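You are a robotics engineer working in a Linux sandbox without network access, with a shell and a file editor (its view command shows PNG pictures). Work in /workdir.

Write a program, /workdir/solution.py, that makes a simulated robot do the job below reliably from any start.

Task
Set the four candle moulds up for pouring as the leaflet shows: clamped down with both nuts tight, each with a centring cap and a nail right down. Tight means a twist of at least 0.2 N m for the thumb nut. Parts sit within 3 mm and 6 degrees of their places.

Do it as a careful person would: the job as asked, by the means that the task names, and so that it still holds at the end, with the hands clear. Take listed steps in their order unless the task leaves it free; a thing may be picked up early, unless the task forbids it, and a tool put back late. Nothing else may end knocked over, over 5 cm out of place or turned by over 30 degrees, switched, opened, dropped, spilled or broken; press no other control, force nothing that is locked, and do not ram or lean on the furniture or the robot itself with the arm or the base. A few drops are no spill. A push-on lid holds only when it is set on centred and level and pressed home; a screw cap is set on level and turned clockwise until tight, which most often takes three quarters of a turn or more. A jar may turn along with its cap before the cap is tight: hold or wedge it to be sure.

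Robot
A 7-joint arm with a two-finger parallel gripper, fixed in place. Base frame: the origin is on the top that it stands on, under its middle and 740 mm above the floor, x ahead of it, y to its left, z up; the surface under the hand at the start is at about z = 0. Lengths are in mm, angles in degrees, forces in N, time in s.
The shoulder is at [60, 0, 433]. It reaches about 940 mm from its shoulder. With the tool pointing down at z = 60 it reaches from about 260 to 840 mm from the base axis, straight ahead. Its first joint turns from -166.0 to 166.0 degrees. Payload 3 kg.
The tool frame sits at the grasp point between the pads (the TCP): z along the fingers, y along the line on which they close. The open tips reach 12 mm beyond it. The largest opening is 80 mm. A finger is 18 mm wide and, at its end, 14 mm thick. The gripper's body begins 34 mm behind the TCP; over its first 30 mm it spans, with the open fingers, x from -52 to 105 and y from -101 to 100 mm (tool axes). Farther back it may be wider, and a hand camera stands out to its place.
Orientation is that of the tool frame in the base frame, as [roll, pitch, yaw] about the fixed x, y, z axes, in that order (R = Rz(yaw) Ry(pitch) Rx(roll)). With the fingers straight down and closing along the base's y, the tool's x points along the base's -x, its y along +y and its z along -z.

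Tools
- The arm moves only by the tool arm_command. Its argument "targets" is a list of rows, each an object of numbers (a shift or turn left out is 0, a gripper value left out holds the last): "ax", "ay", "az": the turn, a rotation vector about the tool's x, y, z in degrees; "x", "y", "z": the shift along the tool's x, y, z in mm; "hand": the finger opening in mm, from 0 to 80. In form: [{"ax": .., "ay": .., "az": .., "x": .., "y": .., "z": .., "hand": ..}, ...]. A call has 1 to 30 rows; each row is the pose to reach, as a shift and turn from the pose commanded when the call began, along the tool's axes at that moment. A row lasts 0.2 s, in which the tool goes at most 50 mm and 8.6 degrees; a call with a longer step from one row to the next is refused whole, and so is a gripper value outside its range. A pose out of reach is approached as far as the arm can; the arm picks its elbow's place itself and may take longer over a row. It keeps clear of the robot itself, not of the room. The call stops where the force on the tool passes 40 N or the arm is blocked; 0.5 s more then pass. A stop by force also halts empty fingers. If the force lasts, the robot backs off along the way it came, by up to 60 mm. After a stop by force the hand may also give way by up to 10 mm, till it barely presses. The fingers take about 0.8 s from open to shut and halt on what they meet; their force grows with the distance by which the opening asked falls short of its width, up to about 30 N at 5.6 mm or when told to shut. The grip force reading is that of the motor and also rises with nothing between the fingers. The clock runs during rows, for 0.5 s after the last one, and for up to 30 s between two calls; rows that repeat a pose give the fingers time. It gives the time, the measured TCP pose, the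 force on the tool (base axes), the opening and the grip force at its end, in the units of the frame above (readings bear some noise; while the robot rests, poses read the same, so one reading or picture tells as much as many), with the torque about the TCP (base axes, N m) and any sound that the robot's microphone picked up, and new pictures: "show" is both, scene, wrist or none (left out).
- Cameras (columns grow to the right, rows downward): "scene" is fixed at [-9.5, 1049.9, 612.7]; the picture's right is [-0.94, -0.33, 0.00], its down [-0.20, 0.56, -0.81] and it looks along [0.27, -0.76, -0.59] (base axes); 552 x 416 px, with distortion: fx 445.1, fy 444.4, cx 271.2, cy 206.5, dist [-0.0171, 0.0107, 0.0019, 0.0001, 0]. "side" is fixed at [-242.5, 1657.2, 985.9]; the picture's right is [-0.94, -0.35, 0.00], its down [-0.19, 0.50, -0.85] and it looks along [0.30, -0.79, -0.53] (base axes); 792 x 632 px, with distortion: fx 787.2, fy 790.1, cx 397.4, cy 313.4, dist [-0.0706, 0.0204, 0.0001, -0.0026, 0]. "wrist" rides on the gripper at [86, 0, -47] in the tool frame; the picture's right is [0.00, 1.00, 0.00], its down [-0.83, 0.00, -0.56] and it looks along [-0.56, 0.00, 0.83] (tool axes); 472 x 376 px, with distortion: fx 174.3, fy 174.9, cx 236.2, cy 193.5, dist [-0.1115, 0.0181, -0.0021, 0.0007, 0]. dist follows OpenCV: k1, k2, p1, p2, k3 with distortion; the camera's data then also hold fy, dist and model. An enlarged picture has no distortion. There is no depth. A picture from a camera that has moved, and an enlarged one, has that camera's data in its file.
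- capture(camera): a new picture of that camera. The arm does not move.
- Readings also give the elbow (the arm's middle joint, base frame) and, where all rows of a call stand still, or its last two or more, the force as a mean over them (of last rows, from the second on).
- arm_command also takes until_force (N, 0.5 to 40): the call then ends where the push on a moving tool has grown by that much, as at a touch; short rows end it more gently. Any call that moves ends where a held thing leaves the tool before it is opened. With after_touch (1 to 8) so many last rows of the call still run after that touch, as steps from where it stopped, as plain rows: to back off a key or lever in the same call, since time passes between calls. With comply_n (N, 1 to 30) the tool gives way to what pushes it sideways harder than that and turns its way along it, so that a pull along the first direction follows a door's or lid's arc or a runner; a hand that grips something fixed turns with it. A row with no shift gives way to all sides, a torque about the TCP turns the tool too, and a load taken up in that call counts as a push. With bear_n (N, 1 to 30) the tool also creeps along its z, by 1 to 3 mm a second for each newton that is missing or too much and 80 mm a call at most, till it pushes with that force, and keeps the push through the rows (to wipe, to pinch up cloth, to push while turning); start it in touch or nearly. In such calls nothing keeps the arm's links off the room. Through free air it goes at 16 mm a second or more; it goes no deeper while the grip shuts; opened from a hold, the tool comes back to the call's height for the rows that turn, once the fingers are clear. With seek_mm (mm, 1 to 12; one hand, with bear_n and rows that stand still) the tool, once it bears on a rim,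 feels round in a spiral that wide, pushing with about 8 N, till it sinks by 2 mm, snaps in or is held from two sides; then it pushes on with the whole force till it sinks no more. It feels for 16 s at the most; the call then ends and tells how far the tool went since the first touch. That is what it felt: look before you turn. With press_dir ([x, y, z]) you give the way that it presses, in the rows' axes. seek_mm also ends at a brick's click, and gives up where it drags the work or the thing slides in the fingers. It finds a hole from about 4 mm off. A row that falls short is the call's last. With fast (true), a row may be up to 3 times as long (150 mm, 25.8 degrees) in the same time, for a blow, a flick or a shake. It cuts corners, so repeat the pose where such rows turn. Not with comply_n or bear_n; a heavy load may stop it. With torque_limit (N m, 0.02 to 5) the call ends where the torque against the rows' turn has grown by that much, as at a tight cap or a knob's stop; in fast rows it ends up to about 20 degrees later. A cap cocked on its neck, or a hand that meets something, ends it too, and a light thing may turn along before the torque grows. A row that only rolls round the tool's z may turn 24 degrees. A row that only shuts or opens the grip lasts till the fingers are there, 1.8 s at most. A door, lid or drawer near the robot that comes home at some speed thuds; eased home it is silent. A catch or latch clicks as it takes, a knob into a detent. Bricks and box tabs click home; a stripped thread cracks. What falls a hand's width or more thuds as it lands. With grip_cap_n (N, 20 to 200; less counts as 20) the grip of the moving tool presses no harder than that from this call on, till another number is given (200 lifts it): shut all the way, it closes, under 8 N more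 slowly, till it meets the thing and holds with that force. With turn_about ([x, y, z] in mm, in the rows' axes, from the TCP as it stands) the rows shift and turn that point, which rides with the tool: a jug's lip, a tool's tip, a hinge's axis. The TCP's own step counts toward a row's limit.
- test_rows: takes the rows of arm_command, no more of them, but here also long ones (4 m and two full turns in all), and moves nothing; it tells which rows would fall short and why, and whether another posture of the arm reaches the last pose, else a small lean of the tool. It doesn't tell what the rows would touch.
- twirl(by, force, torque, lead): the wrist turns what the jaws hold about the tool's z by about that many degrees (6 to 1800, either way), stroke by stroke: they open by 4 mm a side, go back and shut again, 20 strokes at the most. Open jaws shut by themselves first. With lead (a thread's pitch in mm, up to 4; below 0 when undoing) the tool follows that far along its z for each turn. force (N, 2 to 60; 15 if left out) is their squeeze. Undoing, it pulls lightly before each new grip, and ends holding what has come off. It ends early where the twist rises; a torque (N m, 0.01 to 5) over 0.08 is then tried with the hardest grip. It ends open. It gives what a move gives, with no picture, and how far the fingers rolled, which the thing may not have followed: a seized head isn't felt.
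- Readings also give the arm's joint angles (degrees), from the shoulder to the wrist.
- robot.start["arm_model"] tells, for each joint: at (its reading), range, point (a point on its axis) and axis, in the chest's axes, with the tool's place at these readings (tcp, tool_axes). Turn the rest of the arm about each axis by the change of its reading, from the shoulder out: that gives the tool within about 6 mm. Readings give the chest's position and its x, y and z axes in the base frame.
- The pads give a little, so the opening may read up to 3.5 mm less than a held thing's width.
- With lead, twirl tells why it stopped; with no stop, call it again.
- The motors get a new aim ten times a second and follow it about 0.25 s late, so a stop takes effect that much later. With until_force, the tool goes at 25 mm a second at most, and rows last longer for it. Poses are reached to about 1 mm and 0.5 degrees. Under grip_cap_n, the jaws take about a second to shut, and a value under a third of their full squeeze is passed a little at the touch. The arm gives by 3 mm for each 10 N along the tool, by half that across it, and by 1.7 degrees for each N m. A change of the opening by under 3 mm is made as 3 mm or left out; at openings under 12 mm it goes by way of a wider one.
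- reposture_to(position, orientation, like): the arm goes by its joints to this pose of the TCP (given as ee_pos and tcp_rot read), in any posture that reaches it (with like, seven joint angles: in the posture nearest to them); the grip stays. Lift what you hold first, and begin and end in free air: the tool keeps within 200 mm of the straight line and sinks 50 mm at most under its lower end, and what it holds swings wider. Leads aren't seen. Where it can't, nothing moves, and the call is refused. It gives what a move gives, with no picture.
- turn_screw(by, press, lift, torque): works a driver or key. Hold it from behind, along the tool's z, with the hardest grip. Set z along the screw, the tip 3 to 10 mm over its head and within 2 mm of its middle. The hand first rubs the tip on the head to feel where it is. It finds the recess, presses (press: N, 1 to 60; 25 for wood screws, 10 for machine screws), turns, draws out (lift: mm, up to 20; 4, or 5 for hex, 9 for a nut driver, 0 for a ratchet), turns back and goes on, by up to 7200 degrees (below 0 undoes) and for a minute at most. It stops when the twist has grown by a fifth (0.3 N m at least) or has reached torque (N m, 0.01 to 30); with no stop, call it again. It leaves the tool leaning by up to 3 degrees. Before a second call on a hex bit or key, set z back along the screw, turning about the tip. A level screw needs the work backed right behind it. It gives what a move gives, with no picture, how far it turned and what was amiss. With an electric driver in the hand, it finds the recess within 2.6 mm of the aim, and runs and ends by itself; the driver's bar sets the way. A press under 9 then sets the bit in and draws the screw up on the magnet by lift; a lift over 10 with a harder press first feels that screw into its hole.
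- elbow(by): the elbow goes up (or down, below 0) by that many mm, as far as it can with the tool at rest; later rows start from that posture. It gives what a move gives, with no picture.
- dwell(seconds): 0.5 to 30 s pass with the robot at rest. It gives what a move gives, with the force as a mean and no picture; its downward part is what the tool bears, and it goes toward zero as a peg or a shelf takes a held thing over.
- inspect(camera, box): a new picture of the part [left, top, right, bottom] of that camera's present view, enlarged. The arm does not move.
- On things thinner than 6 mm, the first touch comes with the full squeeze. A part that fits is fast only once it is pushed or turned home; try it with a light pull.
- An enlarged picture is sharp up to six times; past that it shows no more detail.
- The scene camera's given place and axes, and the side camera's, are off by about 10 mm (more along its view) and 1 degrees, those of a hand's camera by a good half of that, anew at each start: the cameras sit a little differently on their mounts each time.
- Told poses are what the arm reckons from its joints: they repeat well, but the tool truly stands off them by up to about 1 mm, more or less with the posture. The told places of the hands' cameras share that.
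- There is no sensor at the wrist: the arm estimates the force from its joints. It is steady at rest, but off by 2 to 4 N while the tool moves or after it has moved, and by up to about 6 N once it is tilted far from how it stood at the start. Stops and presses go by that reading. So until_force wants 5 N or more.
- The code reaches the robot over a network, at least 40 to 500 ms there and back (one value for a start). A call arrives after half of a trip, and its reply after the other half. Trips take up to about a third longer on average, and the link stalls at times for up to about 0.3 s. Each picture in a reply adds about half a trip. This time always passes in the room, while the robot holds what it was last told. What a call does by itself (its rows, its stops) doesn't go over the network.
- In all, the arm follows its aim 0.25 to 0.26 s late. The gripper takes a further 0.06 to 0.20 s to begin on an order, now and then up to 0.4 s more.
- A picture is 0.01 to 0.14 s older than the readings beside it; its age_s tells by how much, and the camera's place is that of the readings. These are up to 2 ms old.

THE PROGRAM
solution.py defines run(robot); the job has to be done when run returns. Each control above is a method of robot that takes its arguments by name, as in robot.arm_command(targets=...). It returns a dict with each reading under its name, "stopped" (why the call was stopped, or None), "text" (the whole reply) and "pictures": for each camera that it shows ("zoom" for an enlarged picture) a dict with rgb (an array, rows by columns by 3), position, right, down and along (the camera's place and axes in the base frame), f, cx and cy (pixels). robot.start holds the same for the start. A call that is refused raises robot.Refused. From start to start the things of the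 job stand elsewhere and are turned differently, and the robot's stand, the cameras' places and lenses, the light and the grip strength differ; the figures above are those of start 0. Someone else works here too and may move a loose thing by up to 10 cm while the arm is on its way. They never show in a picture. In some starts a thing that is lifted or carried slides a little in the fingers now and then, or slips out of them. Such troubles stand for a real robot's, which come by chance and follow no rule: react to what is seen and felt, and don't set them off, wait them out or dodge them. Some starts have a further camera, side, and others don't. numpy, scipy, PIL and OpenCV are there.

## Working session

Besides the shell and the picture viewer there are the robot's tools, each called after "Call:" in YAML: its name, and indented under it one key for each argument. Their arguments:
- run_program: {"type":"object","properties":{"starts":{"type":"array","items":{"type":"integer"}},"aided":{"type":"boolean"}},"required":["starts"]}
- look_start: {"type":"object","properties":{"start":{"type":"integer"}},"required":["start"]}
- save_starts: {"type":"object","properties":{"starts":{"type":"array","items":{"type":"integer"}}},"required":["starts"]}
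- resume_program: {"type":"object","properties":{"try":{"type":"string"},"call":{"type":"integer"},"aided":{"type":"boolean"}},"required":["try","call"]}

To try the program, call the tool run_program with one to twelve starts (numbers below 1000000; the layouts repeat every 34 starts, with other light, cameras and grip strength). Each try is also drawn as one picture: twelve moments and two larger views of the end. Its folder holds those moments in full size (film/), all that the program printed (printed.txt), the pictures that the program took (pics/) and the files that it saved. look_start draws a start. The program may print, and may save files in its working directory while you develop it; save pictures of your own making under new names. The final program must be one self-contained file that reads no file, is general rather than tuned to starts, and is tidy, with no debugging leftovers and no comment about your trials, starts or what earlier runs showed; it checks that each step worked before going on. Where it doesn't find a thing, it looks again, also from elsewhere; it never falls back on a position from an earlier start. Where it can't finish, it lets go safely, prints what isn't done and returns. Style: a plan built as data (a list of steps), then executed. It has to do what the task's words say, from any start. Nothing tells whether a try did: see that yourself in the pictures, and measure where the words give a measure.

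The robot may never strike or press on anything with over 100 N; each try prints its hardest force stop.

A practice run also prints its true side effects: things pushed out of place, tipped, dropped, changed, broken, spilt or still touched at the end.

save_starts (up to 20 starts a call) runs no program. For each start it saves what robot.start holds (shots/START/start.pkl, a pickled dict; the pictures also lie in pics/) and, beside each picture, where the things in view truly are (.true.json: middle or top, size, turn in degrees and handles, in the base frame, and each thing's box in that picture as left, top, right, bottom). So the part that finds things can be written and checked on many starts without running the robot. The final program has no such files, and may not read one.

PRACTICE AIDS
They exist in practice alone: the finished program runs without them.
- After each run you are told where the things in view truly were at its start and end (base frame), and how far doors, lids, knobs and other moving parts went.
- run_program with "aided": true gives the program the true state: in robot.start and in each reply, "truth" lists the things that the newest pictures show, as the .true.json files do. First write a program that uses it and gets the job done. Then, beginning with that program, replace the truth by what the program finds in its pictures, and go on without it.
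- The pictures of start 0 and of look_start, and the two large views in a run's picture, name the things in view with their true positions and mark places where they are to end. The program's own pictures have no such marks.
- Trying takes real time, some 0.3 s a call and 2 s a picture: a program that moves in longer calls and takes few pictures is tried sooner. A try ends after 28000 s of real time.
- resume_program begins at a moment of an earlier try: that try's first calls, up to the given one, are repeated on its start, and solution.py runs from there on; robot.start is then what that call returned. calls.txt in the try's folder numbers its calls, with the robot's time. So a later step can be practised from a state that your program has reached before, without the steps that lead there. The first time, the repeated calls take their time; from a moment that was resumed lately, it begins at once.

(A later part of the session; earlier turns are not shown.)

```bash
cd /workdir && ls && wc -l src/*.py dev/*.py && cat src/s0_head.py src/s1_geometry.py
```

```text
dev
my
pics
runs
shots
solution.py
src
start0
    26 src/s0_head.py
   253 src/s1_geometry.py
    84 src/s2_shapes.py
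   275 src/s3_vision.py
   105 src/s4_kinematics.py
   196 src/s5_planning.py
   112 src/s6_arm.py
   251 src/s7_bench.py
   355 src/s8_job.py
    42 dev/base.py
     6 dev/build.py
    73 dev/dbg.py
     4 dev/ed.py
    24 dev/kin0.py
  1673 dev/lib.py
    10 dev/m1.py
    51 dev/m2.py
    38 dev/m3.py
    11 dev/m4.py
    45 dev/mock.py
    21 dev/off.py
    18 dev/res.py
    10 dev/resume.py
    14 dev/sheet.py
    12 dev/stats.py
    35 dev/t2.py
    24 dev/t3.py
    20 dev/t4.py
    10 dev/t5.py
    16 dev/t6.py
    11 dev/t7.py
    15 dev/t8.py
    17 dev/t_anchor.py
    10 dev/t_leaf.py
   112 dev/vis0.py
    78 dev/x1.py
    87 dev/x2.py
    80 dev/x3.py
    79 dev/x4.py
    43 dev/x5.py
    17 dev/x6.py
  4363 total
"""Sets four candle moulds up for pouring, in the order that the leaflet shows.

The parts are found by fitting their edges to the wrist camera's pictures. Each is gripped in a way
that the arm can reach and that clears the things around, measured again in the hand, lowered by
touch and checked. Lengths are in mm, angles in degrees, forces in N.
"""
import heapq
import itertools
from contextlib import suppress
from functools import cached_property
from typing import NamedTuple

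import cv2
import numpy as np
from numpy.linalg import inv, norm
from scipy.optimize import least_squares
from scipy.spatial import Delaunay, cKDTree
from scipy.spatial.transform import Rotation


class Setback(Exception):
    """An attempt failed in a way that a fresh look and another try may mend."""


class Refusal(Setback):
    """The robot would not take a call."""
# ---------------------------------------------------------------------------------------- geometry

UP = np.array([0.0, 0.0, 1.0])


def pose(rotation, position):
    T = np.eye(4)
    T[:3, :3], T[:3, 3] = rotation, position
    return T


def motion(v):
    """The transform (or a stack of them) for a shift and a rotation vector, six numbers in all."""
    v = np.asarray(v, float)
    T = np.tile(np.eye(4), v.shape[:-1] + (1, 1))
    T[..., :3, :3] = Rotation.from_rotvec(v[..., 3:], degrees=True).as_matrix()
    T[..., :3, 3] = v[..., :3]
    return T


def motion_of(T):
    return np.r_[T[:3, 3], Rotation.from_matrix(T[:3, :3]).as_rotvec(degrees=True)]


def at(x=0.0, y=0.0, z=0.0, yaw=0.0):
    return motion([x, y, z, 0, 0, yaw])


def pitched(angle):
    return motion([0, 0, 0, 0, angle, 0])


def raised(T, by):
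    return at(z=by) @ T


def apply(T, points):
    return np.asarray(points, float) @ T[:3, :3].T + T[:3, 3]


def unit(v):
    return v / np.maximum(norm(v, axis=-1, keepdims=True), 1e-12)


def wrapped(angle, period=360):
    return (angle + period / 2) % period - period / 2


def heading(v):
    return np.degrees(np.arctan2(v[1], v[0]))


def yaw_of(T):
    return heading(T[:3, 0])


def tilt_of(T):
    return np.degrees(np.arccos(np.clip(T[2, 2], -1, 1)))


def flattened(T, z=0):
    return at(*T[:2, 3], z, yaw_of(T))


def grid(*axes):
    return np.stack(np.meshgrid(*axes, indexing="ij"), -1).reshape(-1, len(axes)).astype(float)


def spread(half, step):
    """Evenly spaced values from -half to half, zero among them, at most a step apart."""
    return np.linspace(-half, half, 2 * int(np.ceil(half / step)) + 1)


class Prism:
    """An upright cylinder (size: radius) or block (size: half sides) with holes (x, y, radius)."""

    def __init__(self, z0, z1, size, centre=(0, 0), holes=()):
        self.z0, self.z1, self.size, self.holes = z0, z1, size, list(holes)
        self.centre = np.array(centre, float)
        self.round = np.isscalar(size)

    def distance(self, points):
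        x, y, z = points.T
        dx, dy = x - self.centre[0], y - self.centre[1]
        if self.round:
            d = np.hypot(dx, dy) - self.size
        else:
            d = np.maximum(abs(dx) - self.size[0], abs(dy) - self.size[1])
        for hx, hy, radius in self.holes:
            d = np.maximum(d, radius - np.hypot(x - hx, y - hy))
        return np.maximum(d, np.maximum(self.z0 - z, z - self.z1))

    def crossed(self, points, rays, length):
        """How much material lies on each of these rays."""
        def slab(k, low, high):
            a, b = (low - points[:, k]) / rays[:, k], (high - points[:, k]) / rays[:, k]
            return np.minimum(a, b), np.maximum(a, b)

        def disc(centre, radius):
            q = points[:, :2] - centre
            a, b = (rays[:, :2] ** 2).sum(1), (q * rays[:, :2]).sum(1)
            root = np.sqrt(np.maximum(b * b - a * ((q * q).sum(1) - radius ** 2), 0))
            return (-b - root) / a, (-b + root) / a

        if self.round:
            spans = [disc(self.centre, self.size)]
        else:
            spans = [slab(k, c - h, c + h) for k, (c, h) in enumerate(zip(self.centre, self.size))]
        enter, leave = 0, length
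        for a, b in spans + [slab(2, self.z0, self.z1)]:
            enter, leave = np.maximum(enter, a), np.minimum(leave, b)
        inside = np.maximum(leave - enter, 0)
        for x, y, radius in self.holes if inside.any() else ():
            a, b = disc((x, y), radius)
            inside -= np.maximum(np.minimum(leave, b) - np.maximum(enter, a), 0)
        return inside

    def outline(self, step, least=16):
        """Points and directions along the edges of the cross-section."""
        points, tangents = [], []
        for x, y, radius in self.holes + ([(*self.centre, self.size)] if self.round else []):
            n = max(least, int(2 * np.pi * radius / step))
            a = (np.arange(n) + 0.5) * 2 * np.pi / n
            points.append(np.c_[x + radius * np.cos(a), y + radius * np.sin(a)])
            tangents.append(np.c_[-np.sin(a), np.cos(a)])
        if not self.round:
            corners = self.centre + np.array([[1, 1], [-1, 1], [-1, -1], [1, -1]]) * self.size
            for a, b in zip(corners, np.roll(corners, -1, 0)):
                n = max(2, int(norm(b - a) / step))
                points.append(a + np.outer((np.arange(n) + 0.5) / n, b - a))
                tangents.append(np.tile(unit(b - a), (n, 1)))
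        return np.vstack(points), np.vstack(tangents)

    def skin(self, step):
        """Points all over the sides and the top."""
        rim = self.outline(step, least=6)[0]
        levels = np.linspace(self.z0, self.z1, int((self.z1 - self.z0) / (2 * step)) + 2)
        hx, hy = np.broadcast_to(self.size, 2)
        top = grid(self.centre[0] + spread(hx, 2 * step), self.centre[1] + spread(hy, 2 * step),
                   [self.z1])
        sides = [np.c_[rim, np.full(len(rim), z)] for z in levels]
        return np.vstack(sides + [top[self.distance(top) < 0.01]])


class Shape:
    """A solid made of prisms, with points a step apart along its sharp outer edges."""

    def __init__(self, step, *prisms):
        self.step, self.prisms = step, prisms
        points, tangents = [], []
        for prism in prisms:
            rim, along = prism.outline(step)
            for z in (prism.z0, prism.z1):
                points.append(np.c_[rim, np.full(len(rim), z)])
                tangents.append(np.c_[along, np.zeros(len(rim))])
        points, tangents = np.vstack(points), np.vstack(tangents)
        across = np.cross(tangents, UP)
        filled = sum(self.distance(points + 0.05 * (a * across + b * UP)) < 0
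                     for a in (-1, 1) for b in (-1, 1))
        self.points, self.tangents = points[filled == 1], tangents[filled == 1]
        self.skin = np.vstack([prism.skin(max(step, 4)) for prism in prisms])
        self.middle = UP * (self.skin[:, 2].min() + self.skin[:, 2].max()) / 2
        self.radius = norm(self.skin - self.middle, axis=1).max()

    def distance(self, points):
        return np.min([prism.distance(points) for prism in self.prisms], 0)

    def resting(self, turn):
        """The pose in which, turned so, it stands on z = 0 with its middle over the origin."""
        x, y, _ = apply(turn, self.middle)
        return at(-x, -y, -apply(turn, self.skin)[:, 2].min()) @ turn

    def hides(self, points, eye):
        length = norm(eye - points, axis=1)
        rays = unit(eye - points + 1e-6)
        hidden = norm(np.cross(self.middle - points, rays), axis=1) < self.radius + 1
        if hidden.any():
            near = points[hidden], rays[hidden], length[hidden]
            hidden[hidden] = sum(prism.crossed(*near) for prism in self.prisms) > 0.2
        return hidden

    def edges(self, eye):
        """The sharp edges, and the outlines that the round sides have from this eye."""
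        points, tangents = [self.points], [self.tangents]
        for prism in self.prisms:
            to_eye = eye[:2] - prism.centre
            n = int((prism.z1 - prism.z0) / self.step)
            if prism.round and n and norm(to_eye) > 1.1 * prism.size:
                levels = prism.z0 + (np.arange(n) + 0.5) / n * (prism.z1 - prism.z0)
                for side in (-1, 1):
                    a = np.radians(heading(to_eye)) + side * np.arccos(prism.size / norm(to_eye))
                    foot = prism.centre + prism.size * np.array([np.cos(a), np.sin(a)])
                    points.append(np.c_[np.tile(foot, (n, 1)), levels])
                    tangents.append(np.tile(UP, (n, 1)))
        return np.vstack(points), np.vstack(tangents)


class Body:
    """A shape at a pose in the base frame."""

    def __init__(self, shape, T):
        self.shape, self.T = shape, T

    @property
    def middle(self):
        return apply(self.T, self.shape.middle)

    @property
    def skin(self):
        return apply(self.T, self.shape.skin)

    def moved(self, change):
        return Body(self.shape, change @ self.T)

    def distance(self, points):
        return self.shape.distance(apply(inv(self.T), points))

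    def overlaps(self, other):
        if self.shape is other.shape and norm(self.middle - other.middle) < self.shape.radius / 2:
            return True
        return other.distance(np.vstack([self.skin, (self.skin + self.middle) / 2])).min() < -2


def around(bodies, margin):
    """Points that enclose these bodies with a margin."""
    points = np.vstack([body.skin[::5] for body in bodies])
    return (points[:, None] + margin * np.vstack([np.eye(3), -np.eye(3)])).reshape(-1, 3)


def clearance(bodies, points):
    """How far each point is from these bodies and from the bench."""
    return np.min([body.distance(points) for body in bodies] + [points[:, 2]], 0)


def square(centre, half, step, levels=(0,)):
    return grid(centre[0] + spread(half, step), centre[1] + spread(half, step), levels)


def footings(bodies, centre, half, step):
    """Spots in a square round the centre where a thing may lie: on the bench or on a flat body."""
    levels = {round(body.T[2, 3] + prism.z1) for body in bodies if tilt_of(body.T) < 3
              for prism in body.shape.prisms if not prism.round and min(prism.size) > 20}
    spots = square(centre, half, step, [0, *levels])
    return spots[(clearance(bodies, spots - UP) < 0) & (clearance(bodies, spots + 2 * UP) > 0)]


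def perches(bodies, centre, half, step, reach):
    """Spots in a square round the centre where a thing may have come to rest on these bodies."""
    cloud, spots = np.vstack([body.skin for body in bodies]), square(centre, half, step)
    for level in (40, 75):
        tree = cKDTree(cloud[cloud[:, 2] > level - 10, :2])
        spots[tree.query(spots[:, :2], distance_upper_bound=reach)[0] < reach, 2] = level
    return spots[spots[:, 2] > 0]
```

```bash
cd /workdir && cat src/s2_shapes.py src/s4_kinematics.py
```

```text
# ------------------------------------------------------------------------------- the things' shapes

RECESSES = [(x, y) for x in (-37, 37) for y in (-37, 37)]
STUDS = [(-90, 0), (90, 0)]
SLEEVES = [(x, -46) for x in (-67.5, -22.5, 22.5, 67.5)]
BOARD_TOP = 9


def tube(z0, z1, radius, bore, centre=(0, 0)):
    return Prism(z0, z1, radius, centre, [(*centre, bore)])


def block(xs, ys, zs):
    return Prism(*zs, (np.ptp(xs) / 2, np.ptp(ys) / 2), (np.mean(xs), np.mean(ys)))


PLATE = Shape(4, Prism(0, 10, (110, 75)),
              Prism(10, 21, (110, 75), holes=[(*c, 26.75) for c in RECESSES]),
              *[Prism(21, 85, 3.8, c) for c in STUDS], *[Prism(85, 86, 3, c) for c in STUDS])
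MOULD = Shape(3, Prism(0, 1.4, 24.6), tube(1.4, 52, 26, 18.9), tube(52, 66.5, 22.5, 18.9),
              tube(66.5, 68, 21, 18.9))
CLAMP = Shape(4, Prism(0, 6, (105, 70), holes=[(*c, 23.5) for c in RECESSES]
                       + [(*c, 4.9) for c in STUDS]), Prism(6, 31, 8.9), Prism(31, 32, 7.7))
NUT = Shape(1.5, tube(0, 5, 8, 4.3), tube(5, 16, 13.3, 4.3))
CAP = Shape(2.5, tube(0, 7, 26, 23), tube(7, 11, 26, 20.5),
            Prism(7, 10.2, (21, 3.8), holes=[(0, 0, 4)]), tube(7, 20, 7.5, 2.2),
            tube(20, 23, 7.5, 5.2))
NAIL = Shape(3, Prism(0, 98.5, 1.95), Prism(98.5, 100, 4.3))
BOARD = Shape(6, Prism(0, BOARD_TOP, (115, 140)))
RACK = Shape(4, *BOARD.prisms, *[tube(BOARD_TOP, 39, 9, 2.6, c) for c in SLEEVES])
LEAFLET = Shape(8, Prism(0, 2, (210, 148)))
STAND = Shape(6, block((-200, 148), (-136, 216), (64, 100)))


def gripper(opening):
    """The fingers and the hand's body in the tool frame."""
    inner = opening / 2
    fingers = [block((-half, half), (side * (inner + a), side * (inner + b)), zs)
               for side in (-1, 1) for half, a, b, zs in
               ((9, 0, 14.5, (-6, 12)), (10.5, 5, 22, (-16, -6)), (10.5, 5, 26.5, (-34, -16)))]
    return fingers + [block((-20, 20), (-101, 101), (-50, -34)),
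                      block((-25, 25), (-102, 102), (-75, -50)),
                      block((-32, 32), (-104, 104), (-120, -75))]


HAND_FITTINGS = [block((-52, -20), (-21, 21), (-92, -47)), block((78, 108), (-17, 17), (-60, -43)),
                 block((78, 120), (-17, 17), (-88, -55)), block((25, 90), (-8, 8), (-112, -70))]
HAND = Shape(30, *gripper(50), *HAND_FITTINGS)


class Kind(NamedTuple):
    """A sort of part."""

    name: str
    shape: Shape
    number: int
    holds: list  # Where the pads may take it: height, width, and how much higher they may sit.
    entry: float  # How deep its seat guides it.
    tilts: tuple  # How it may lie when it has fallen over.
    keyed: bool = False  # Whether it has a long axis to be lined up.
    drops: tuple = (0,)  # How far above its seat it may be let go.
    slide: float = 0  # How far the fingers may draw it over the ground.

    def rests(self, tilts, step):
        """Its poses on the ground at these tilts, turned so that its rim goes round by steps."""
        step = np.degrees(1.5 * step / self.shape.radius)
        return [at(yaw=yaw) @ self.shape.resting(pitched(tilt)) for tilt in tilts
                for yaw in np.arange(0, 360 if tilt % 180 else 180 if self.keyed else 1, step)]


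CLAMPS = Kind("clamp plate", CLAMP, 1, [(19, 18, 4)], 24, (6, 15), keyed=True)
MOULDS = Kind("mould", MOULD, 4, [(62.5, 44.5, 3), (42, 51.5, 1)], 11, (90, 180, 12))
CAPS = Kind("cap", CAP, 4, [(21.5, 14.5, 4.5), (6, 51.5, 8)], 7, (15, 147, 180, 90),
            keyed=True, slide=26)
NUTS = Kind("nut", NUT, 2, [(12.5, 25, 6)], 11, (14, 32, 50, 70, 90, 180))
NAILS = Kind("nail", NAIL, 4, [(86.5, 3.7, 1), (83, 3.7, 11)], 80, (89, 84, 75, 60, 45),
             drops=(6, 10, 14, 25, 40))
KINDS = [CLAMPS, MOULDS, CAPS, NAILS, NUTS]


class Part(Body):
    def __init__(self, kind, T):
        super().__init__(kind.shape, T)
        self.kind = kind
# -------------------------------------------------------------------------------------- kinematics

SHOULDER = np.array([60.0, 0.0, 433.0])
UPPER_ARM, ELBOW_OFFSET, FOREARM, WRIST_OFFSET, TOOL_LENGTH = 316, 82.5, 384, 88, 207.1
LINKS = [SHOULDER, (0, 0, 0), (0, 0, UPPER_ARM), (ELBOW_OFFSET, 0, 0), (-ELBOW_OFFSET, 0, FOREARM),
         (0, 0, 0), (-WRIST_OFFSET, 0, 0)]
LIMITS = np.array([[-164, -99, -164, 6, -164, -33, -209], [164, 99, 164, 174, 164, 179, 119]])

# Balls that cover the arm from the elbow on: joint frame (7 is the tool's), x, y, z, radius.
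ARM_BALLS = np.array([(2, 0, 0, -80, 62), (3, 0, -55, 0, 60), (3, 0, 55, 0, 60),
                      (4, 0, 0, -300, 60), (4, 0, 0, -220, 60), (4, 0, 55, -150, 45),
                      (4, 0, 80, -80, 35), (4, 0, 70, 0, 55), (5, 0, 0, 0, 52),
                      (6, 0, 0, -35, 48), (6, 0, 0, 20, 48), (6, 0, 0, 70, 46),
                      (6, 0, -60, 80, 32)], float)
HAND_BALLS = np.array([(7, 0, y, z, 30) for y in (-78, -39, 0, 39, 78) for z in (-58, -92)]
                      + [(7, 98, 0, -65, 26), (7, -34, 0, -68, 27)], float)
# Upright parts of the robot itself (its column, its foot, its mast): x, y, top, radius.
COLUMNS = np.array([(60, 0, 330, 66), (60, 0, 140, 74), (-20, 0, 160, 78), (-165, 165, 2000, 45)])


def frames_of(joints):
    """For each row of joint angles, the frames of the seven joints and of the tool."""
    q = np.radians(np.atleast_2d(joints))
    T, frames = np.eye(4), []
    for k, link in enumerate(LINKS):
        i, j = (2, 0) if k % 2 else (0, 1)
        turn = np.tile(pose(np.eye(3), link), (len(q), 1, 1))
        turn[:, i, i] = turn[:, j, j] = np.cos(q[:, k])
        turn[:, j, i], turn[:, i, j] = np.sin(q[:, k]), -np.sin(q[:, k])
        T = T @ turn
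        frames.append(T)
    return np.stack(frames + [T @ pose(np.eye(3), TOOL_LENGTH * UP)], 1)


def room_to_limits(joints):
    return np.minimum(joints - LIMITS[0], LIMITS[1] - joints)


def postures(T):
    """Joint angles that put the tool at T, for every other degree of the last joint."""
    def dot(a, b):
        return (a * b).sum(-1, keepdims=True)

    def angle(a, b, about):
        return np.arctan2(dot(np.cross(a, b), about), dot(a, b))

    x, y, z, position = T[:3].T
    j7, wrist_side, shoulder_side = grid(np.radians(np.arange(*LIMITS[:, 6], 2)),
                                         (-1, 1), (-1, 1)).T[..., None]
    back = np.cos(j7) * x - np.sin(j7) * y
    wrist = position - TOOL_LENGTH * z + WRIST_OFFSET * back - SHOULDER
    span, wrist = norm(wrist, axis=1, keepdims=True), unit(wrist)
    upper, fore = np.hypot([UPPER_ARM, FOREARM], ELBOW_OFFSET)
    upper_kink, fore_kink = np.arctan2(ELBOW_OFFSET, [UPPER_ARM, FOREARM])
    with np.errstate(invalid="ignore"):
        j4 = (np.pi + upper_kink + fore_kink
              - np.arccos((upper ** 2 + fore ** 2 - span ** 2) / (2 * upper * fore)))
        slant = fore_kink + np.arccos((fore ** 2 + span ** 2 - upper ** 2) / (2 * fore * span))
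        a, b = dot(wrist, z), -dot(wrist, back)
        j6 = np.arctan2(b, a) + wrist_side * np.arccos(np.cos(slant) / np.hypot(a, b))
        axis5 = np.cos(j6) * z - np.sin(j6) * back
        axis4 = unit(np.cross(wrist, axis5))
        axis3 = np.cos(j4) * axis5 - np.sin(j4) * np.cross(axis4, axis5)
        j1 = np.arctan2(shoulder_side * axis3[:, 1:2], shoulder_side * axis3[:, :1])
        j2 = shoulder_side * np.arccos(axis3[:, 2:])
        j3 = angle(np.c_[-np.sin(j1), np.cos(j1), 0 * j1], axis4, axis3)
        j5 = angle(axis4, np.cross(z, back), axis5)
        joints = np.degrees(np.c_[j1, j2, j3, j4, j5, wrapped(j6, 2 * np.pi), j7])
        return joints[(room_to_limits(joints) > 1).all(1)]


def follow(joints, start, goal):
    """The postures that these become as the tool goes straight from start to goal."""
    way = motion_of(inv(start) @ goal)
    n = 1 + int(max(norm(way[:3]) / 15, norm(way[3:]) / 8))
    joints = np.array(joints, float, ndmin=2)
    for share in [*np.arange(1, n + 1) / n, 1, 1]:
        aim, frames = start @ motion(share * way), frames_of(joints)
        tool = frames[:, 7]
        axes = np.stack([frames[:, k, :3, 1 if k % 2 else 2] for k in range(7)], 1)
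        levers = tool[:, None, :3, 3] - frames[:, :7, :3, 3]
        jacobian = np.concatenate([np.radians(np.cross(axes, levers)), axes], 2)
        turn = Rotation.from_matrix(aim[:3, :3] @ tool[:, :3, :3].transpose(0, 2, 1))
        miss = np.c_[aim[:3, 3] - tool[:, :3, 3], turn.as_rotvec(degrees=True)]
        square = jacobian.transpose(0, 2, 1) @ jacobian + 1e-3 * np.eye(6)
        joints = joints + (jacobian @ np.linalg.solve(square, miss[..., None]))[..., 0]
    return joints


def ball_centres(frames, balls):
    local = np.c_[balls[:, 1:4], np.ones(len(balls))]
    return np.einsum("nbij,bj->nbi", frames[:, balls[:, 0].astype(int), :3], local)


def self_clearance(frames):
    """How far the forearm, wrist and hand stay from the rest of the robot."""
    balls = np.vstack([ARM_BALLS, HAND_BALLS])
    centres, radii = ball_centres(frames, balls), balls[:, 4]
    gaps = [np.hypot(norm(centres[..., :2] - (x, y), axis=2), np.maximum(centres[..., 2] - top, 0))
            - radius for x, y, top, radius in COLUMNS]
    shoulder = np.array([(0, 0, 62, 0, 62), (0, 0, 0, 0, 62), (0, 0, -62, 0, 62),
                         (0, 0, -45, -65, 62), (1, 0, 45, 65, 62)], float)
    for centre, radius in zip(ball_centres(frames, shoulder).transpose(1, 0, 2), shoulder[:, 4]):
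        gaps.append(norm(centres - centre[:, None], axis=2) - radius)
    return (np.min(gaps, 0) - radii).min(1)
```

```bash
cd /workdir && cat src/s5_planning.py src/s6_arm.py
```

```text
# ---------------------------------------------------------------------------------------- planning

FINGERS_DOWN = np.diag([1.0, -1.0, -1.0, 1.0])
PAD_MIDDLE = 3
TALLEST = 100  # The hand swings above this height, so it misses things that have been moved.
BERTH = 17  # The room that the hand keeps from things as it swings past.
SPARE = 13  # How much wider than a part the fingers open.
LEANS = (0, 8, 15, 25, 35, 45, 55, 65, 80, 100, 120, 135, 155, 180)


def grip_pose(height, yaw, lean=0):
    """The tool with its pads at a height on the z axis and its camera toward yaw.

    A lean above zero tips the hand away from the camera's side.
    """
    return at(0, 0, height, yaw) @ FINGERS_DOWN @ pitched(lean) @ at(z=-PAD_MIDDLE)


def lean_of(T):
    return 180 - tilt_of(T)


class Grasp(NamedTuple):
    cost: float
    T: np.ndarray  # The tool's pose.
    width: float
    aside: float  # How far the hand stands off the part, which the closing fingers then draw in.

    @property
    def opening(self):
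        return self.width + SPARE + 2 * abs(self.aside)


def grasps(part, bodies):
    """The ways to take a part among these bodies, easiest first."""
    near = [body for body in bodies if body.distance(part.skin).min() < 30] + [part]
    downhill = heading(part.T[2, :2]) if tilt_of(part.T) > 5 else 0
    found = []
    for rank, (height, width, leeway) in enumerate(part.kind.holds):
        pads = np.vstack([piece.skin(4) for piece in gripper(width + 4.5)[0:6:3]])
        rises = np.arange(0, leeway, 0.5)
        for yaw, lean, side in itertools.product(range(0, 360, 15), LEANS, (-1, 1)):
            T = part.T @ grip_pose(height, downhill + yaw, side * lean)
            if lean_of(T) < 68 and abs(T[2, 1]) < 0.27 and (lean % 180 or side > 0):
                points = apply(T, pads) + rises[:, None, None] * UP
                free = clearance(near, points.reshape(-1, 3)).reshape(len(rises), -1).min(1) > 1.1
                found += [Grasp(rank + lean_cost(T) + np.sqrt(abs(aside)) / 2,
                                raised(T, rises[free.argmax()]) @ at(y=aside), width, aside)
                          for aside in spread(part.kind.slide, 13) if free.any()]
    return sorted((grasp for grasp in found if grasp.opening <= 80), key=lambda grasp: grasp.cost)


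def lean_cost(T):
    return lean_of(T) / 40 + (lean_of(T) / 60) ** 2


def lowest(T, load=None):
    """The height of the lowest point of the hand and its load, a body posed in the tool frame."""
    return apply(T, np.vstack([HAND.skin, load.skin]) if load else HAND.skin)[:, 2].min()


def aloft(T, load=None):
    """The pose straight above this one from which the hand may swing."""
    return raised(T, max(TALLEST + BERTH + 11 - lowest(T, load), 0))


def shortfall(value, least, ample):
    """A cost that is 0 from ample up, 1 at least, and infinite below that."""
    return np.where(value < least, np.inf, (np.maximum(ample - value, 0) / (ample - least)) ** 2)


class Space:
    """The free space among a set of bodies."""

    def __init__(self, bodies):
        self.cloud = np.vstack([body.skin for body in bodies])
        self.tree, self.known = cKDTree(self.cloud), {}

    def near(self, T, middle, radius):
        return apply(inv(T), self.cloud[self.tree.query_ball_point(apply(T, middle), radius)])

    def hand_gaps(self, T, opening):
        """The room left round the fingers, and round the rest of the hand."""
        points = self.near(T, (20, 0, -50), 160)
        points = points[(points[:, 2] < 40) & (points[:, 0] > -80)]
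        gaps = []
        for piece in gripper(opening) + HAND_FITTINGS:
            middle = apply(T, (*piece.centre, (piece.z0 + piece.z1) / 2))
            height = middle[2] - abs(T[2, :3]) @ (*piece.size, (piece.z1 - piece.z0) / 2)
            gaps.append(min(piece.distance(points).min(initial=25), height))
        return min(gaps[:6]), min(gaps[6:])

    def body_gap(self, shape, T):
        return shape.distance(self.near(T, shape.middle, shape.radius + 25)).min(initial=25)

    def arm_gaps(self, frames):
        gaps = self.tree.query(ball_centres(frames, ARM_BALLS), distance_upper_bound=130)[0]
        return (gaps - ARM_BALLS[:, 4]).min(1)

    def posture_costs(self, joints):
        frames = frames_of(joints)
        awkward = (joints[:, 2] / 150) ** 2 + (joints[:, 4] / 200) ** 2
        stretched = shortfall(joints[:, 3], 36, 55)
        return (awkward + stretched + 1.5 * shortfall(room_to_limits(joints), 3, 24).sum(1)
                + 3 * shortfall(self_clearance(frames), 14, 50)
                + 3 * shortfall(self.arm_gaps(frames), 12, 50))

    def ways_through(self, poses):
        """The postures from which the tool can go straight through these poses, and their costs."""
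        first = joints = postures(poses[0])
        cost = np.zeros(len(first))
        for start, goal in zip([None, *poses], poses):
            if not len(cost):
                break
            if start is not None:
                joints = follow(joints, start, goal)
                cost[norm(frames_of(joints)[:, 7, :3, 3] - goal[:3, 3], axis=1) > 1] = np.inf
            cost = cost + self.posture_costs(joints) / len(poses)
            keep = np.isfinite(cost)
            first, joints, cost = first[keep], joints[keep], cost[keep]
        return first, cost

    def hand_cost(self, poses, opening):
        fingers, hand = np.transpose([self.hand_gaps(T, opening) for T in poses])
        return (1.5 * shortfall(fingers, 0.5, 5) + 2 * shortfall(hand, 4, 18)).max()

    def recall(self, method, poses, *arguments):
        """What a method gives for these poses, worked out once for all that are nearly the same."""
        rounded = np.rint(np.array(poses)[:, :3] * [12, 12, 12, 0.7]).astype(int)
        key = method.__name__, rounded.tobytes(), arguments
            self.known[key] = method(poses, *arguments)

    def cheapest(self, options, opening, present, bound=np.inf):
        """The best of these (cost, poses, label) options, as (total cost, posture, label)."""
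        best = (bound, None, None)
        for cost, poses, label in sorted(options, key=lambda option: option[0]):
            if cost < best[0]:
                cost += self.recall(self.hand_cost, poses, opening)
            if cost < best[0]:
                first, costs = self.recall(self.ways_through, poses)
                costs = cost + costs + 0.5 * abs(first - present).max(1, initial=0) / 180
                if costs.min(initial=np.inf) < best[0]:
                    best = (costs.min(), first[costs.argmin()], label)
        return best

    def gap(self, T, opening, load):
        """The room left round a swinging hand and its load."""
        carried = self.body_gap(load.shape, T @ load.T) if load else np.inf
        return min(carried, *self.hand_gaps(T, opening), lowest(T, load) - TALLEST)

    def is_clear(self, start, goal, opening, load):
        """Whether the arm can swing between two postures; it may be tight only near the ends."""
        n = 2 + int(abs(goal - start).max() / 1.2)
        frames = frames_of(np.linspace(start, goal, n))
        for gaps in (self_clearance(frames), self.arm_gaps(frames)):
            if gaps.min() < min(11, gaps[0] - 2):
                return False
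        tools, needed = frames[:, 7], BERTH
        for end in tools[[0, -1]]:
            away = norm(tools[:, :3, 3] - end[:3, 3], axis=1)
            needed = np.minimum(needed, self.gap(end, opening, load) - 1 + away / 8)
        return all(self.gap(tools[k], opening, load) >= needed[k]
                   for k in sorted(range(n), key=lambda k: k % 8))

    def stopovers(self, start, goal, opening, load):
        """Free postures above the two ends of a swing and above its middle."""
        level = frames_of([start, goal])[:, 7, 2, 3].max()
        for joints in np.linspace(start, goal, 3):
            T = frames_of(joints)[0, 7]
            for rise, out in grid((5, 35, 70, 120, 190), (0, 50, -50, 120)):
                above = at(*out * unit(T[:2, 3] - SHOULDER[:2]), level + rise - T[2, 3]) @ T
                choices, costs = self.ways_through([above])
                if len(choices) and self.gap(above, opening, load) > BERTH + 1:
                    yield choices[np.argmin(costs + norm(choices - joints, axis=1) / 10)]

    def route(self, start, goal, opening, load):
        """Postures that lead clear of everything to the goal, over a higher way where need be."""
        if self.is_clear(start, goal, opening, load):
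            return [goal]
        nodes = np.array([start, goal, *self.stopovers(start, goal, opening, load)])
        lengths = norm(nodes[:, None] - nodes, axis=2) + 8 * (1 - np.eye(len(nodes)))
        queue, reached = [(0, 0, (0,))], set()
        while queue:
            _, length, way = heapq.heappop(queue)
            end = way[-1]
            if end in reached or end and not self.is_clear(*nodes[list(way[-2:])], opening, load):
                continue
            if end == 1:
                return nodes[list(way[1:])]
            reached.add(end)
            for k in set(range(len(nodes))) - reached:
                longer = length + lengths[end, k]
                heapq.heappush(queue, (longer + lengths[k, 1], longer, (*way, k)))
        raise Setback("the arm has no clear way there")
# --------------------------------------------------------------------------------------- the robot


class Arm:
    """The robot's controls in terms of poses in the base frame."""

    def __init__(self, robot):
        self.robot, self.reading = robot, robot.start
        pictures = robot.start["pictures"]
        self.cameras = {name: Camera(picture) for name, picture in pictures.items()}
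        self.camera, self.mount = self.cameras["wrist"], inv(self.T) @ told_pose(pictures["wrist"])
        self.aim = self.T
        self.load, self.load_width = None, 0  # The held part, posed in the tool frame.

    @property
    def T(self):
        rotation = Rotation.from_euler("xyz", self.reading["tcp_rot"], degrees=True)
        return pose(rotation.as_matrix(), self.reading["ee_pos"])

    @property
    def joints(self):
        return np.array(self.reading["joint angles"], float)

    @property
    def opening(self):
        return self.reading["width"]

    def call(self, control, aim=None, **arguments):
        """Calls a control; aim is the pose that it leaves commanded unless it is stopped."""
        try:
            reply = getattr(self.robot, control)(**arguments)
        except self.robot.Refused as refusal:
            raise Refusal(f"{control} was refused: {refusal}") from refusal
        if "ee_pos" in reply:
            self.reading = reply
            arrived = aim is not None and norm(motion_of(inv(aim) @ self.T)) < 2.5
            self.aim = aim if arrived and not reply["stopped"] else self.T
            if self.load and self.opening < self.load_width / 2:
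                name, self.load = self.load.kind.name, None
                raise Setback(f"the {name} has left the fingers")
        return reply

    def rows(self, steps, hand=None, **options):
        rows = [dict(zip(("x", "y", "z", "ax", "ay", "az"), map(float, step))) for step in steps]
        if hand is not None:
            rows = [dict(row, hand=float(hand)) for row in rows]
        return self.call("arm_command", self.aim @ motion(steps[-1]), targets=rows, **options)

    def move(self, T, step=20, **options):
        """Goes straight to T, by step mm a row."""
        way = motion_of(inv(self.aim) @ T)
        n = min(1 + int(max(norm(way[:3]) / step, norm(way[3:]) / 7)), 30)
        return self.rows([way * (k + 1) / n for k in range(n)], **options)

    def feel(self, T, force, step=5):
        """Goes slowly toward T; tells whether something was met on the way."""
        return bool(self.move(T, step, until_force=force)["stopped"])

    def lift(self, by):
        if self.move(raised(self.T, by))["stopped"]:
            raise Setback("the hand was stopped on its way up")

    def rise(self):
        """Goes straight up to where the hand may swing."""
        by = aloft(self.T, self.load)[2, 3] - self.T[2, 3]
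        if by > 3:
            self.lift(by)

    def set_opening(self, opening):
        if abs(opening - self.opening) > 1.5:
            self.rows(np.zeros((2, 6)), hand=np.clip(opening, 0, 80))

    def swing(self, joints, splits=2):
        """Goes by the joints to this posture; a short stretch that is refused is gone straight."""
        T = frames_of(joints)[0, 7]
        angles = Rotation.from_matrix(T[:3, :3]).as_euler("xyz", degrees=True)
        try:
            reply = self.call("reposture_to", T, position=T[:3, 3].tolist(),
                              orientation=angles.tolist(), like=joints.tolist())
        except Refusal:
            if splits:
                self.swing((self.joints + joints) / 2, splits - 1)
                return self.swing(joints, splits - 1)
            reply = self.move(T, 10)
        if reply["stopped"] or norm(motion_of(inv(T) @ self.T)) > 15:
            raise Setback(f"the arm fell short: {reply['stopped']}")

    def screens(self):
        hand = Body(Shape(30, *gripper(self.opening)), self.T)
        return [hand, self.load.moved(self.T)] if self.load else [hand]

    def glance(self, name):
        """A camera's whole picture."""
        picture = self.call("capture", camera=name)["pictures"][name]
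        return View(picture, self.cameras[name], self.screens())

    def enlarge(self, box):
        picture = self.call("inspect", camera="wrist", box=[int(v) for v in box])["pictures"]["zoom"]
        return View(picture, self.camera, self.screens())

    def box_round(self, points):
        return self.camera.box_round(apply(inv(self.T @ self.mount @ self.camera.error), points))

    def look(self, points):
        """The wrist camera's picture, enlarged to these points."""
        return self.enlarge(self.box_round(points))

    def look_closely(self, points):
        """Four overlapping pictures that together show these points."""
        low, high = np.reshape(self.box_round(points), (2, 2))
        corners = low + grid((0, 0.4), (0, 0.4)) * (high - low)
        return [self.enlarge(np.r_[corner, corner + 0.6 * (high - low)]) for corner in corners]
```

```bash
cd /workdir && cat src/s3_vision.py
```

```text
# ------------------------------------------------------------------------------------------ vision

DIRECTIONS = 16


class Camera:
    """A lens, and how far the camera truly sits off its told place."""

    def __init__(self, picture):
        self.matrix = np.array([[picture["f"], 0, picture["cx"] - 0.5],
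                                [0, picture.get("fy", picture["f"]), picture["cy"] - 0.5],
                                [0, 0, 1]])
        self.distortion = np.array(picture.get("dist", np.zeros(5)), float)
        self.size = np.array(picture["rgb"].shape[1::-1])
        self.error = np.eye(4)

    def box_round(self, points):
        """The part of the picture that holds these points, given in the camera's frame."""
        slopes = points[:, :2] / np.maximum(points[:, 2:], 1)
        slopes *= np.minimum(1, 2 / np.maximum(norm(slopes, axis=1, keepdims=True), 1e-9))
        pixels = cv2.projectPoints(np.c_[slopes, np.ones(len(slopes))], np.zeros(3), np.zeros(3),
                                   self.matrix, self.distortion)[0][:, 0]
        low, high = np.clip([pixels.min(0), pixels.max(0)], 0, self.size)
        size = np.maximum(high - low, self.size / 6)
        low = np.clip((low + high - size) / 2, 0, self.size - size)
        return [int(v) for v in np.r_[low, low + size]]


def told_pose(picture):
    axes = np.array([picture["right"], picture["down"], picture["along"]]).T
    return pose(Rotation.from_matrix(axes).as_matrix(), picture["position"])


def visible_edges(group, eye, screens=(), most=None):
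    """The points and directions of the group's edges that nothing hides from the eye."""
    points, tangents = [], []
    for body in group:
        p, t = body.shape.edges(apply(inv(body.T), eye))
        points.append(apply(body.T, p))
        tangents.append(t @ body.T[:3, :3].T)
    points, tangents = np.vstack(points), np.vstack(tangents)
    keep = np.arange(0, len(points), max(1, len(points) // most) if most else 1)
    for body in [*group, *screens]:
        local = inv(body.T)
        keep = keep[~body.shape.hides(apply(local, points[keep]), apply(local, eye))]
    return points[keep], tangents[keep]


def peaks(rated, places, apart, most):
    """The indices of the best rated places, no two of them nearer than apart."""
    rated, found = np.array(rated, float), []
    while len(found) < most and np.isfinite(rated).any():
        found.append(rated.argmax())
        rated[norm(places - places[found[-1]], axis=1) < apart] = -np.inf
    return found


class View:
    """A picture without distortion, with the bodies (the hand) that stood in front of the lens."""

    def __init__(self, picture, camera, screens=()):
        lens = Camera(picture)
        self.rgb = np.ascontiguousarray(picture["rgb"], np.uint8)
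        if lens.distortion.any():
            self.rgb = cv2.undistort(self.rgb, lens.matrix, lens.distortion)
        self.matrix, self.size = lens.matrix, lens.size
        self.told, self.camera, self.screens = told_pose(picture), camera, list(screens)
        self.smooth = cv2.GaussianBlur(self.rgb.astype(np.float32), (0, 0), 0.8)

    @property
    def T(self):
        return self.told @ self.camera.error

    @property
    def eye(self):
        return self.T[:3, 3]

    @cached_property
    def edge_distance(self):
        """For each direction and pixel, how far the nearest edge of that direction is."""
        tones = 32 * np.sqrt(self.smooth + 30)
        gx, gy = (cv2.Scharr(tones, cv2.CV_32F, *order) for order in ((1, 0), (0, 1)))
        xx, xy, yy = (gx * gx).mean(2), (gx * gy).mean(2), (gy * gy).mean(2)
        across, strength = np.arctan2(2 * xy, xx - yy) / 2, np.sqrt(xx + yy)
        least = max(50, 4 * np.percentile(strength, 25))
        edges = cv2.Canny((strength * np.cos(across)).astype(np.int16),
                          (strength * np.sin(across)).astype(np.int16), least, 1.6 * least,
                          L2gradient=True) > 0
        sector = (across / np.pi + 0.5) * DIRECTIONS
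        masks = [edges & (abs(wrapped(sector - k, DIRECTIONS)) < 1.4) for k in range(DIRECTIONS)]
        return np.array([np.minimum(cv2.distanceTransform(np.uint8(~m), cv2.DIST_L2, 3), 999)
                         for m in masks])

    def project(self, points):
        """Pixels of these points, and the pixels per mm there."""
        T = self.T
        q = (points - T[:3, 3]) @ (T[:3, :3] @ self.matrix.T)
        depth = np.maximum(q[..., 2], 1e-3)
        return q[..., :2] / depth[..., None], self.matrix[0, 0] / depth

    def shows(self, pixels, margin=3):
        return ((pixels >= margin) & (pixels < self.size - 1 - margin)).all(-1)

    def slopes(self, points, tangents):
        return unit(self.project(points + 0.1 * tangents)[0] - self.project(points)[0])

    def edges_of(self, group, others=(), most=None):
        """The points and directions of the group's edges that can be seen in this view."""
        points, tangents = visible_edges(group, self.eye, [*self.screens, *others], most)
        shown = self.shows(self.project(points)[0])
        return points[shown], tangents[shown]

    def sectors(self, points, tangents):
        dx, dy = np.moveaxis(self.slopes(points, tangents), -1, 0)
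        return np.rint(np.arctan2(dy, dx) / np.pi * DIRECTIONS).astype(int) % DIRECTIONS

    def agreement(self, points, tangents, slack):
        """For each point, from 0 to 1, whether an edge of its direction lies within slack mm."""
        pixels, scale = self.project(points)
        column, row = np.moveaxis(np.rint(np.clip(pixels, 0, self.size - 1)).astype(int), -1, 0)
        gap = self.edge_distance[self.sectors(points, tangents), row, column]
        return np.maximum(1 - (gap / (1.8 + slack * scale)) ** 2, 0) * self.shows(pixels)

    def scan(self, group, rests, spots, step):
        """Ratings and poses that stand out when the group, in each rest, is put on each spot."""
        pixels, scale = self.project(spots)
        shown = self.shows(pixels)
        if not (shown.any() and rests):
            return []
        spots, slack = spots[shown], 1.5 + 0.7 * step * np.median(scale[shown])
        maps = np.maximum(1 - (self.edge_distance / np.float32(slack)) ** 2, 0)
        maps -= 0.7 * np.array([cv2.blur(layer, (int(10 * slack),) * 2) for layer in maps])
        maps[:, [0, -1]] = maps[:, :, [0, -1]] = 0
        to_pixels = self.T[:3, :3] @ self.matrix.T
        tiles = np.unique((spots - spots.min(0)) // (40 * step), axis=0, return_inverse=True)[1]
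        found = []
        for tile in range(tiles.max() + 1):
            here = spots[tiles.ravel() == tile]
            middle, rated = here.mean(0), []
            shifts = np.float32((here - middle) @ to_pixels).T[:, None]
            for rest in rests:
                bodies = [body.moved(at(*middle) @ rest) for body in group]
                points, tangents = visible_edges(bodies, self.eye, most=140)
                u, v, depth = np.float32((points - self.eye) @ to_pixels).T[..., None] + shifts
                column, row = (np.int32(np.clip(a / np.maximum(depth, 1) + 0.5, 0, int(n) - 1))
                               for a, n in zip((u, v), self.size))
                rated.append(maps[self.sectors(points, tangents)[:, None], row, column].mean(0))
            best, rated = np.argmax(rated, 0), np.max(rated, 0)
            places = np.c_[here / step, 4 * np.array(rests)[best, :3, 2]]
            found += [(rated[k], at(*here[k]) @ rests[best[k]]) for k in peaks(rated, places, 4, 8)]
        return found

    def snap(self, points, tangents, reach):
        """The picture's edges within reach mm of these: the points, pixels, normals and scales."""
        pixels, scale = self.project(points)
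        normals = self.slopes(points, tangents)[:, ::-1] * [1, -1]
        reach = np.minimum(1.5 + reach * scale, 30)
        steps = spread(np.ceil(reach.max()) + 1, 0.5)
        lines = (pixels[:, None] + normals[:, None] * steps[:, None]).astype(np.float32)
        profile = cv2.remap(self.smooth, lines, None, cv2.INTER_CUBIC,
                            borderMode=cv2.BORDER_REPLICATE)
        slope, steps = norm(profile[:, 2:] - profile[:, :-2], axis=2), steps[2:-2]
        a, b, c = slope[:, :-2], slope[:, 1:-1], slope[:, 2:]
        nearness = np.maximum(1 - (steps / (1.2 * reach[:, None])) ** 2, 0)
        merit = ((b >= a) & (b > c) & (b > 4)) * np.sqrt(b) * nearness
        best = np.arange(len(points)), merit.argmax(1)
        a, b, c, found = a[best], b[best], c[best], merit[best] > 0
        offset = steps[best[1]] + 0.25 * (a - c) / np.minimum(a - 2 * b + c, -1e-6)
        pixels = pixels + normals * offset[:, None]
        return points[found], pixels[found], normals[found], scale[found]


def ratings(views, group, changes, slack, others=(), most=None):
    """For each of these changes of the group's pose, the share of its edges that are seen there."""
    total, count = np.zeros(len(changes)), 0
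    turns = changes[:, :3, :3].transpose(0, 2, 1)
    for view in views:
        points, tangents = view.edges_of(group, others, most)
        if len(points):
            moved = points @ turns + changes[:, None, :3, 3]
            total += view.agreement(moved, tangents @ turns, slack).sum(1)
            count += len(points)
    return total / (count + 6)


def support(views, group, others=()):
    return ratings(views, group, np.eye(4)[None], 0.2, others)[0]


def refine(views, group, frame, play, reach, others=()):
    """The change of the group's pose that lays its edges on the pictures'.

    play tells how far it is likely to be off along and about the frame's axes; 0 holds it fixed.
    """
    play, x = np.asarray(play, float), np.zeros(6)
    reaches = np.geomspace(max(reach, 0.3), 0.3, 4 + int(reach))
    for reach in [*reaches, 0.25]:
        change = frame @ motion(x * play) @ inv(frame)
        origin, axes = (change @ frame)[:3, 3], frame[:3, :3]
        rows, misses = [np.zeros((0, 6))], [np.zeros(0)]
        for view in views:
            points, tangents = view.edges_of([body.moved(change) for body in group], others)
            if len(points):
                points, pixels, normals, scale = view.snap(points, tangents, reach)
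                normals = normals / (0.4 + 0.35 * reach * scale[:, None])
                here = view.project(points)[0]
                shifts = [*axes.T, *(np.radians(np.cross(a, points - origin)) for a in axes.T)]
                rows.append(np.transpose([((view.project(points + 0.01 * s)[0] - here)
                                           * normals).sum(1) for s in shifts]) * 100 * play)
                misses.append(((pixels - here) * normals).sum(1))
        rows, misses, step = np.vstack(rows), np.concatenate(misses), np.zeros(6)
        trust = 30 / max(len(misses), 30)
        for _ in range(6):
            weighted = rows.T * trust / (1 + (misses - rows @ step) ** 2)
            step = np.linalg.solve(weighted @ rows + np.eye(6), weighted @ misses - x)
        x += step
    return frame @ motion(x * play) @ inv(frame)


def locate(views, group, frame, spans, play, others=(), step=1.5, tries=3):
    """Searches within spans (along and about the frame's axes); gives the change and its support."""
    size = max(norm(body.middle - frame[:3, 3]) + 0.7 * body.shape.radius for body in group)
    steps = [step] * 3 + [np.degrees(step / size)] * 3
    offsets = grid(*[spread(span, s) for span, s in zip(spans, steps)])
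    changes = frame @ motion(offsets) @ inv(frame)
    rated = ratings(views, group, changes, 0.7 * step, others, most=250)
    results = []
    for start in changes[peaks(rated, offsets / steps, 1.9, tries)]:
        moved = [body.moved(start) for body in group]
        change = refine(views, moved, start @ frame, play, step, others) @ start
        results.append((change, support(views, [body.moved(change) for body in group], others)))
    return max(results, key=lambda result: result[1])


def sightings(views, group, rests, spots, step, others=(), most=8, rise=0):
    """The likeliest poses of the group in these rests near these spots, best supported first.

    rise tells how far above or below the spots it may be.
    """
    found = [(*hit, view.eye) for view in views for hit in view.scan(group, rests, spots, step)]
    if not found:
        return []
    rated, poses, eyes = map(np.array, zip(*found))
    middles = np.array([apply(T, group[0].shape.middle) for T in poses])
    turn = min(np.degrees(step / group[0].shape.radius), 8)
    results = []
    for k in peaks(rated, np.c_[middles / step, 4 * poses[:, :3, 2]], 3, most):
        slides = motion(np.outer(spread(rise, step), np.r_[unit(eyes[k] - middles[k]), 0, 0, 0]))
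        shares = ratings(views, [body.moved(poses[k]) for body in group], slides, step, most=100)
        T = slides[shares.argmax()] @ poses[k]
        tip = turn * (1 < tilt_of(T) < 179)
        change, share = locate(views, [body.moved(T) for body in group],
                               slides[shares.argmax()] @ at(*middles[k]),
                               [step, step, step * (tip > 0), 0, 0, turn],
                               [step, step, 1 + (rise + tip) / 2, tip, tip, turn], others, step / 2, 1)
        results.append((share, change @ T))
    return sorted(results, key=lambda result: -result[0])


def calibrate(camera, views, plate, others):
    """Fits the camera's error and the plate's place together, from views of it from all sides."""
    for reach in (6, 5, 4, 3, 2, 1.5, 1, 0.6, 0.4, 0.3):
        seen = [(view, view.edges_of([plate], others)) for view in views]
        matches = [(view, view.snap(*edges, reach)) for view, edges in seen if len(edges[0])]
        error, T = camera.error, plate.T

        def misses(x):
            camera.error, plate.T = error @ motion(x[:6]), T @ at(x[6], x[7], 0, x[8])
            change = plate.T @ inv(T)
            return np.concatenate(
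                [((view.project(apply(change, points))[0] - pixels) * normals).sum(1)
                 / (0.3 + 0.3 * reach * scale) for view, (points, pixels, normals, scale) in matches]
                + [motion_of(camera.error) / [30, 30, 30, 3, 3, 3]] * 100)

        misses(least_squares(misses, np.zeros(9), loss="cauchy", max_nfev=12).x)
```

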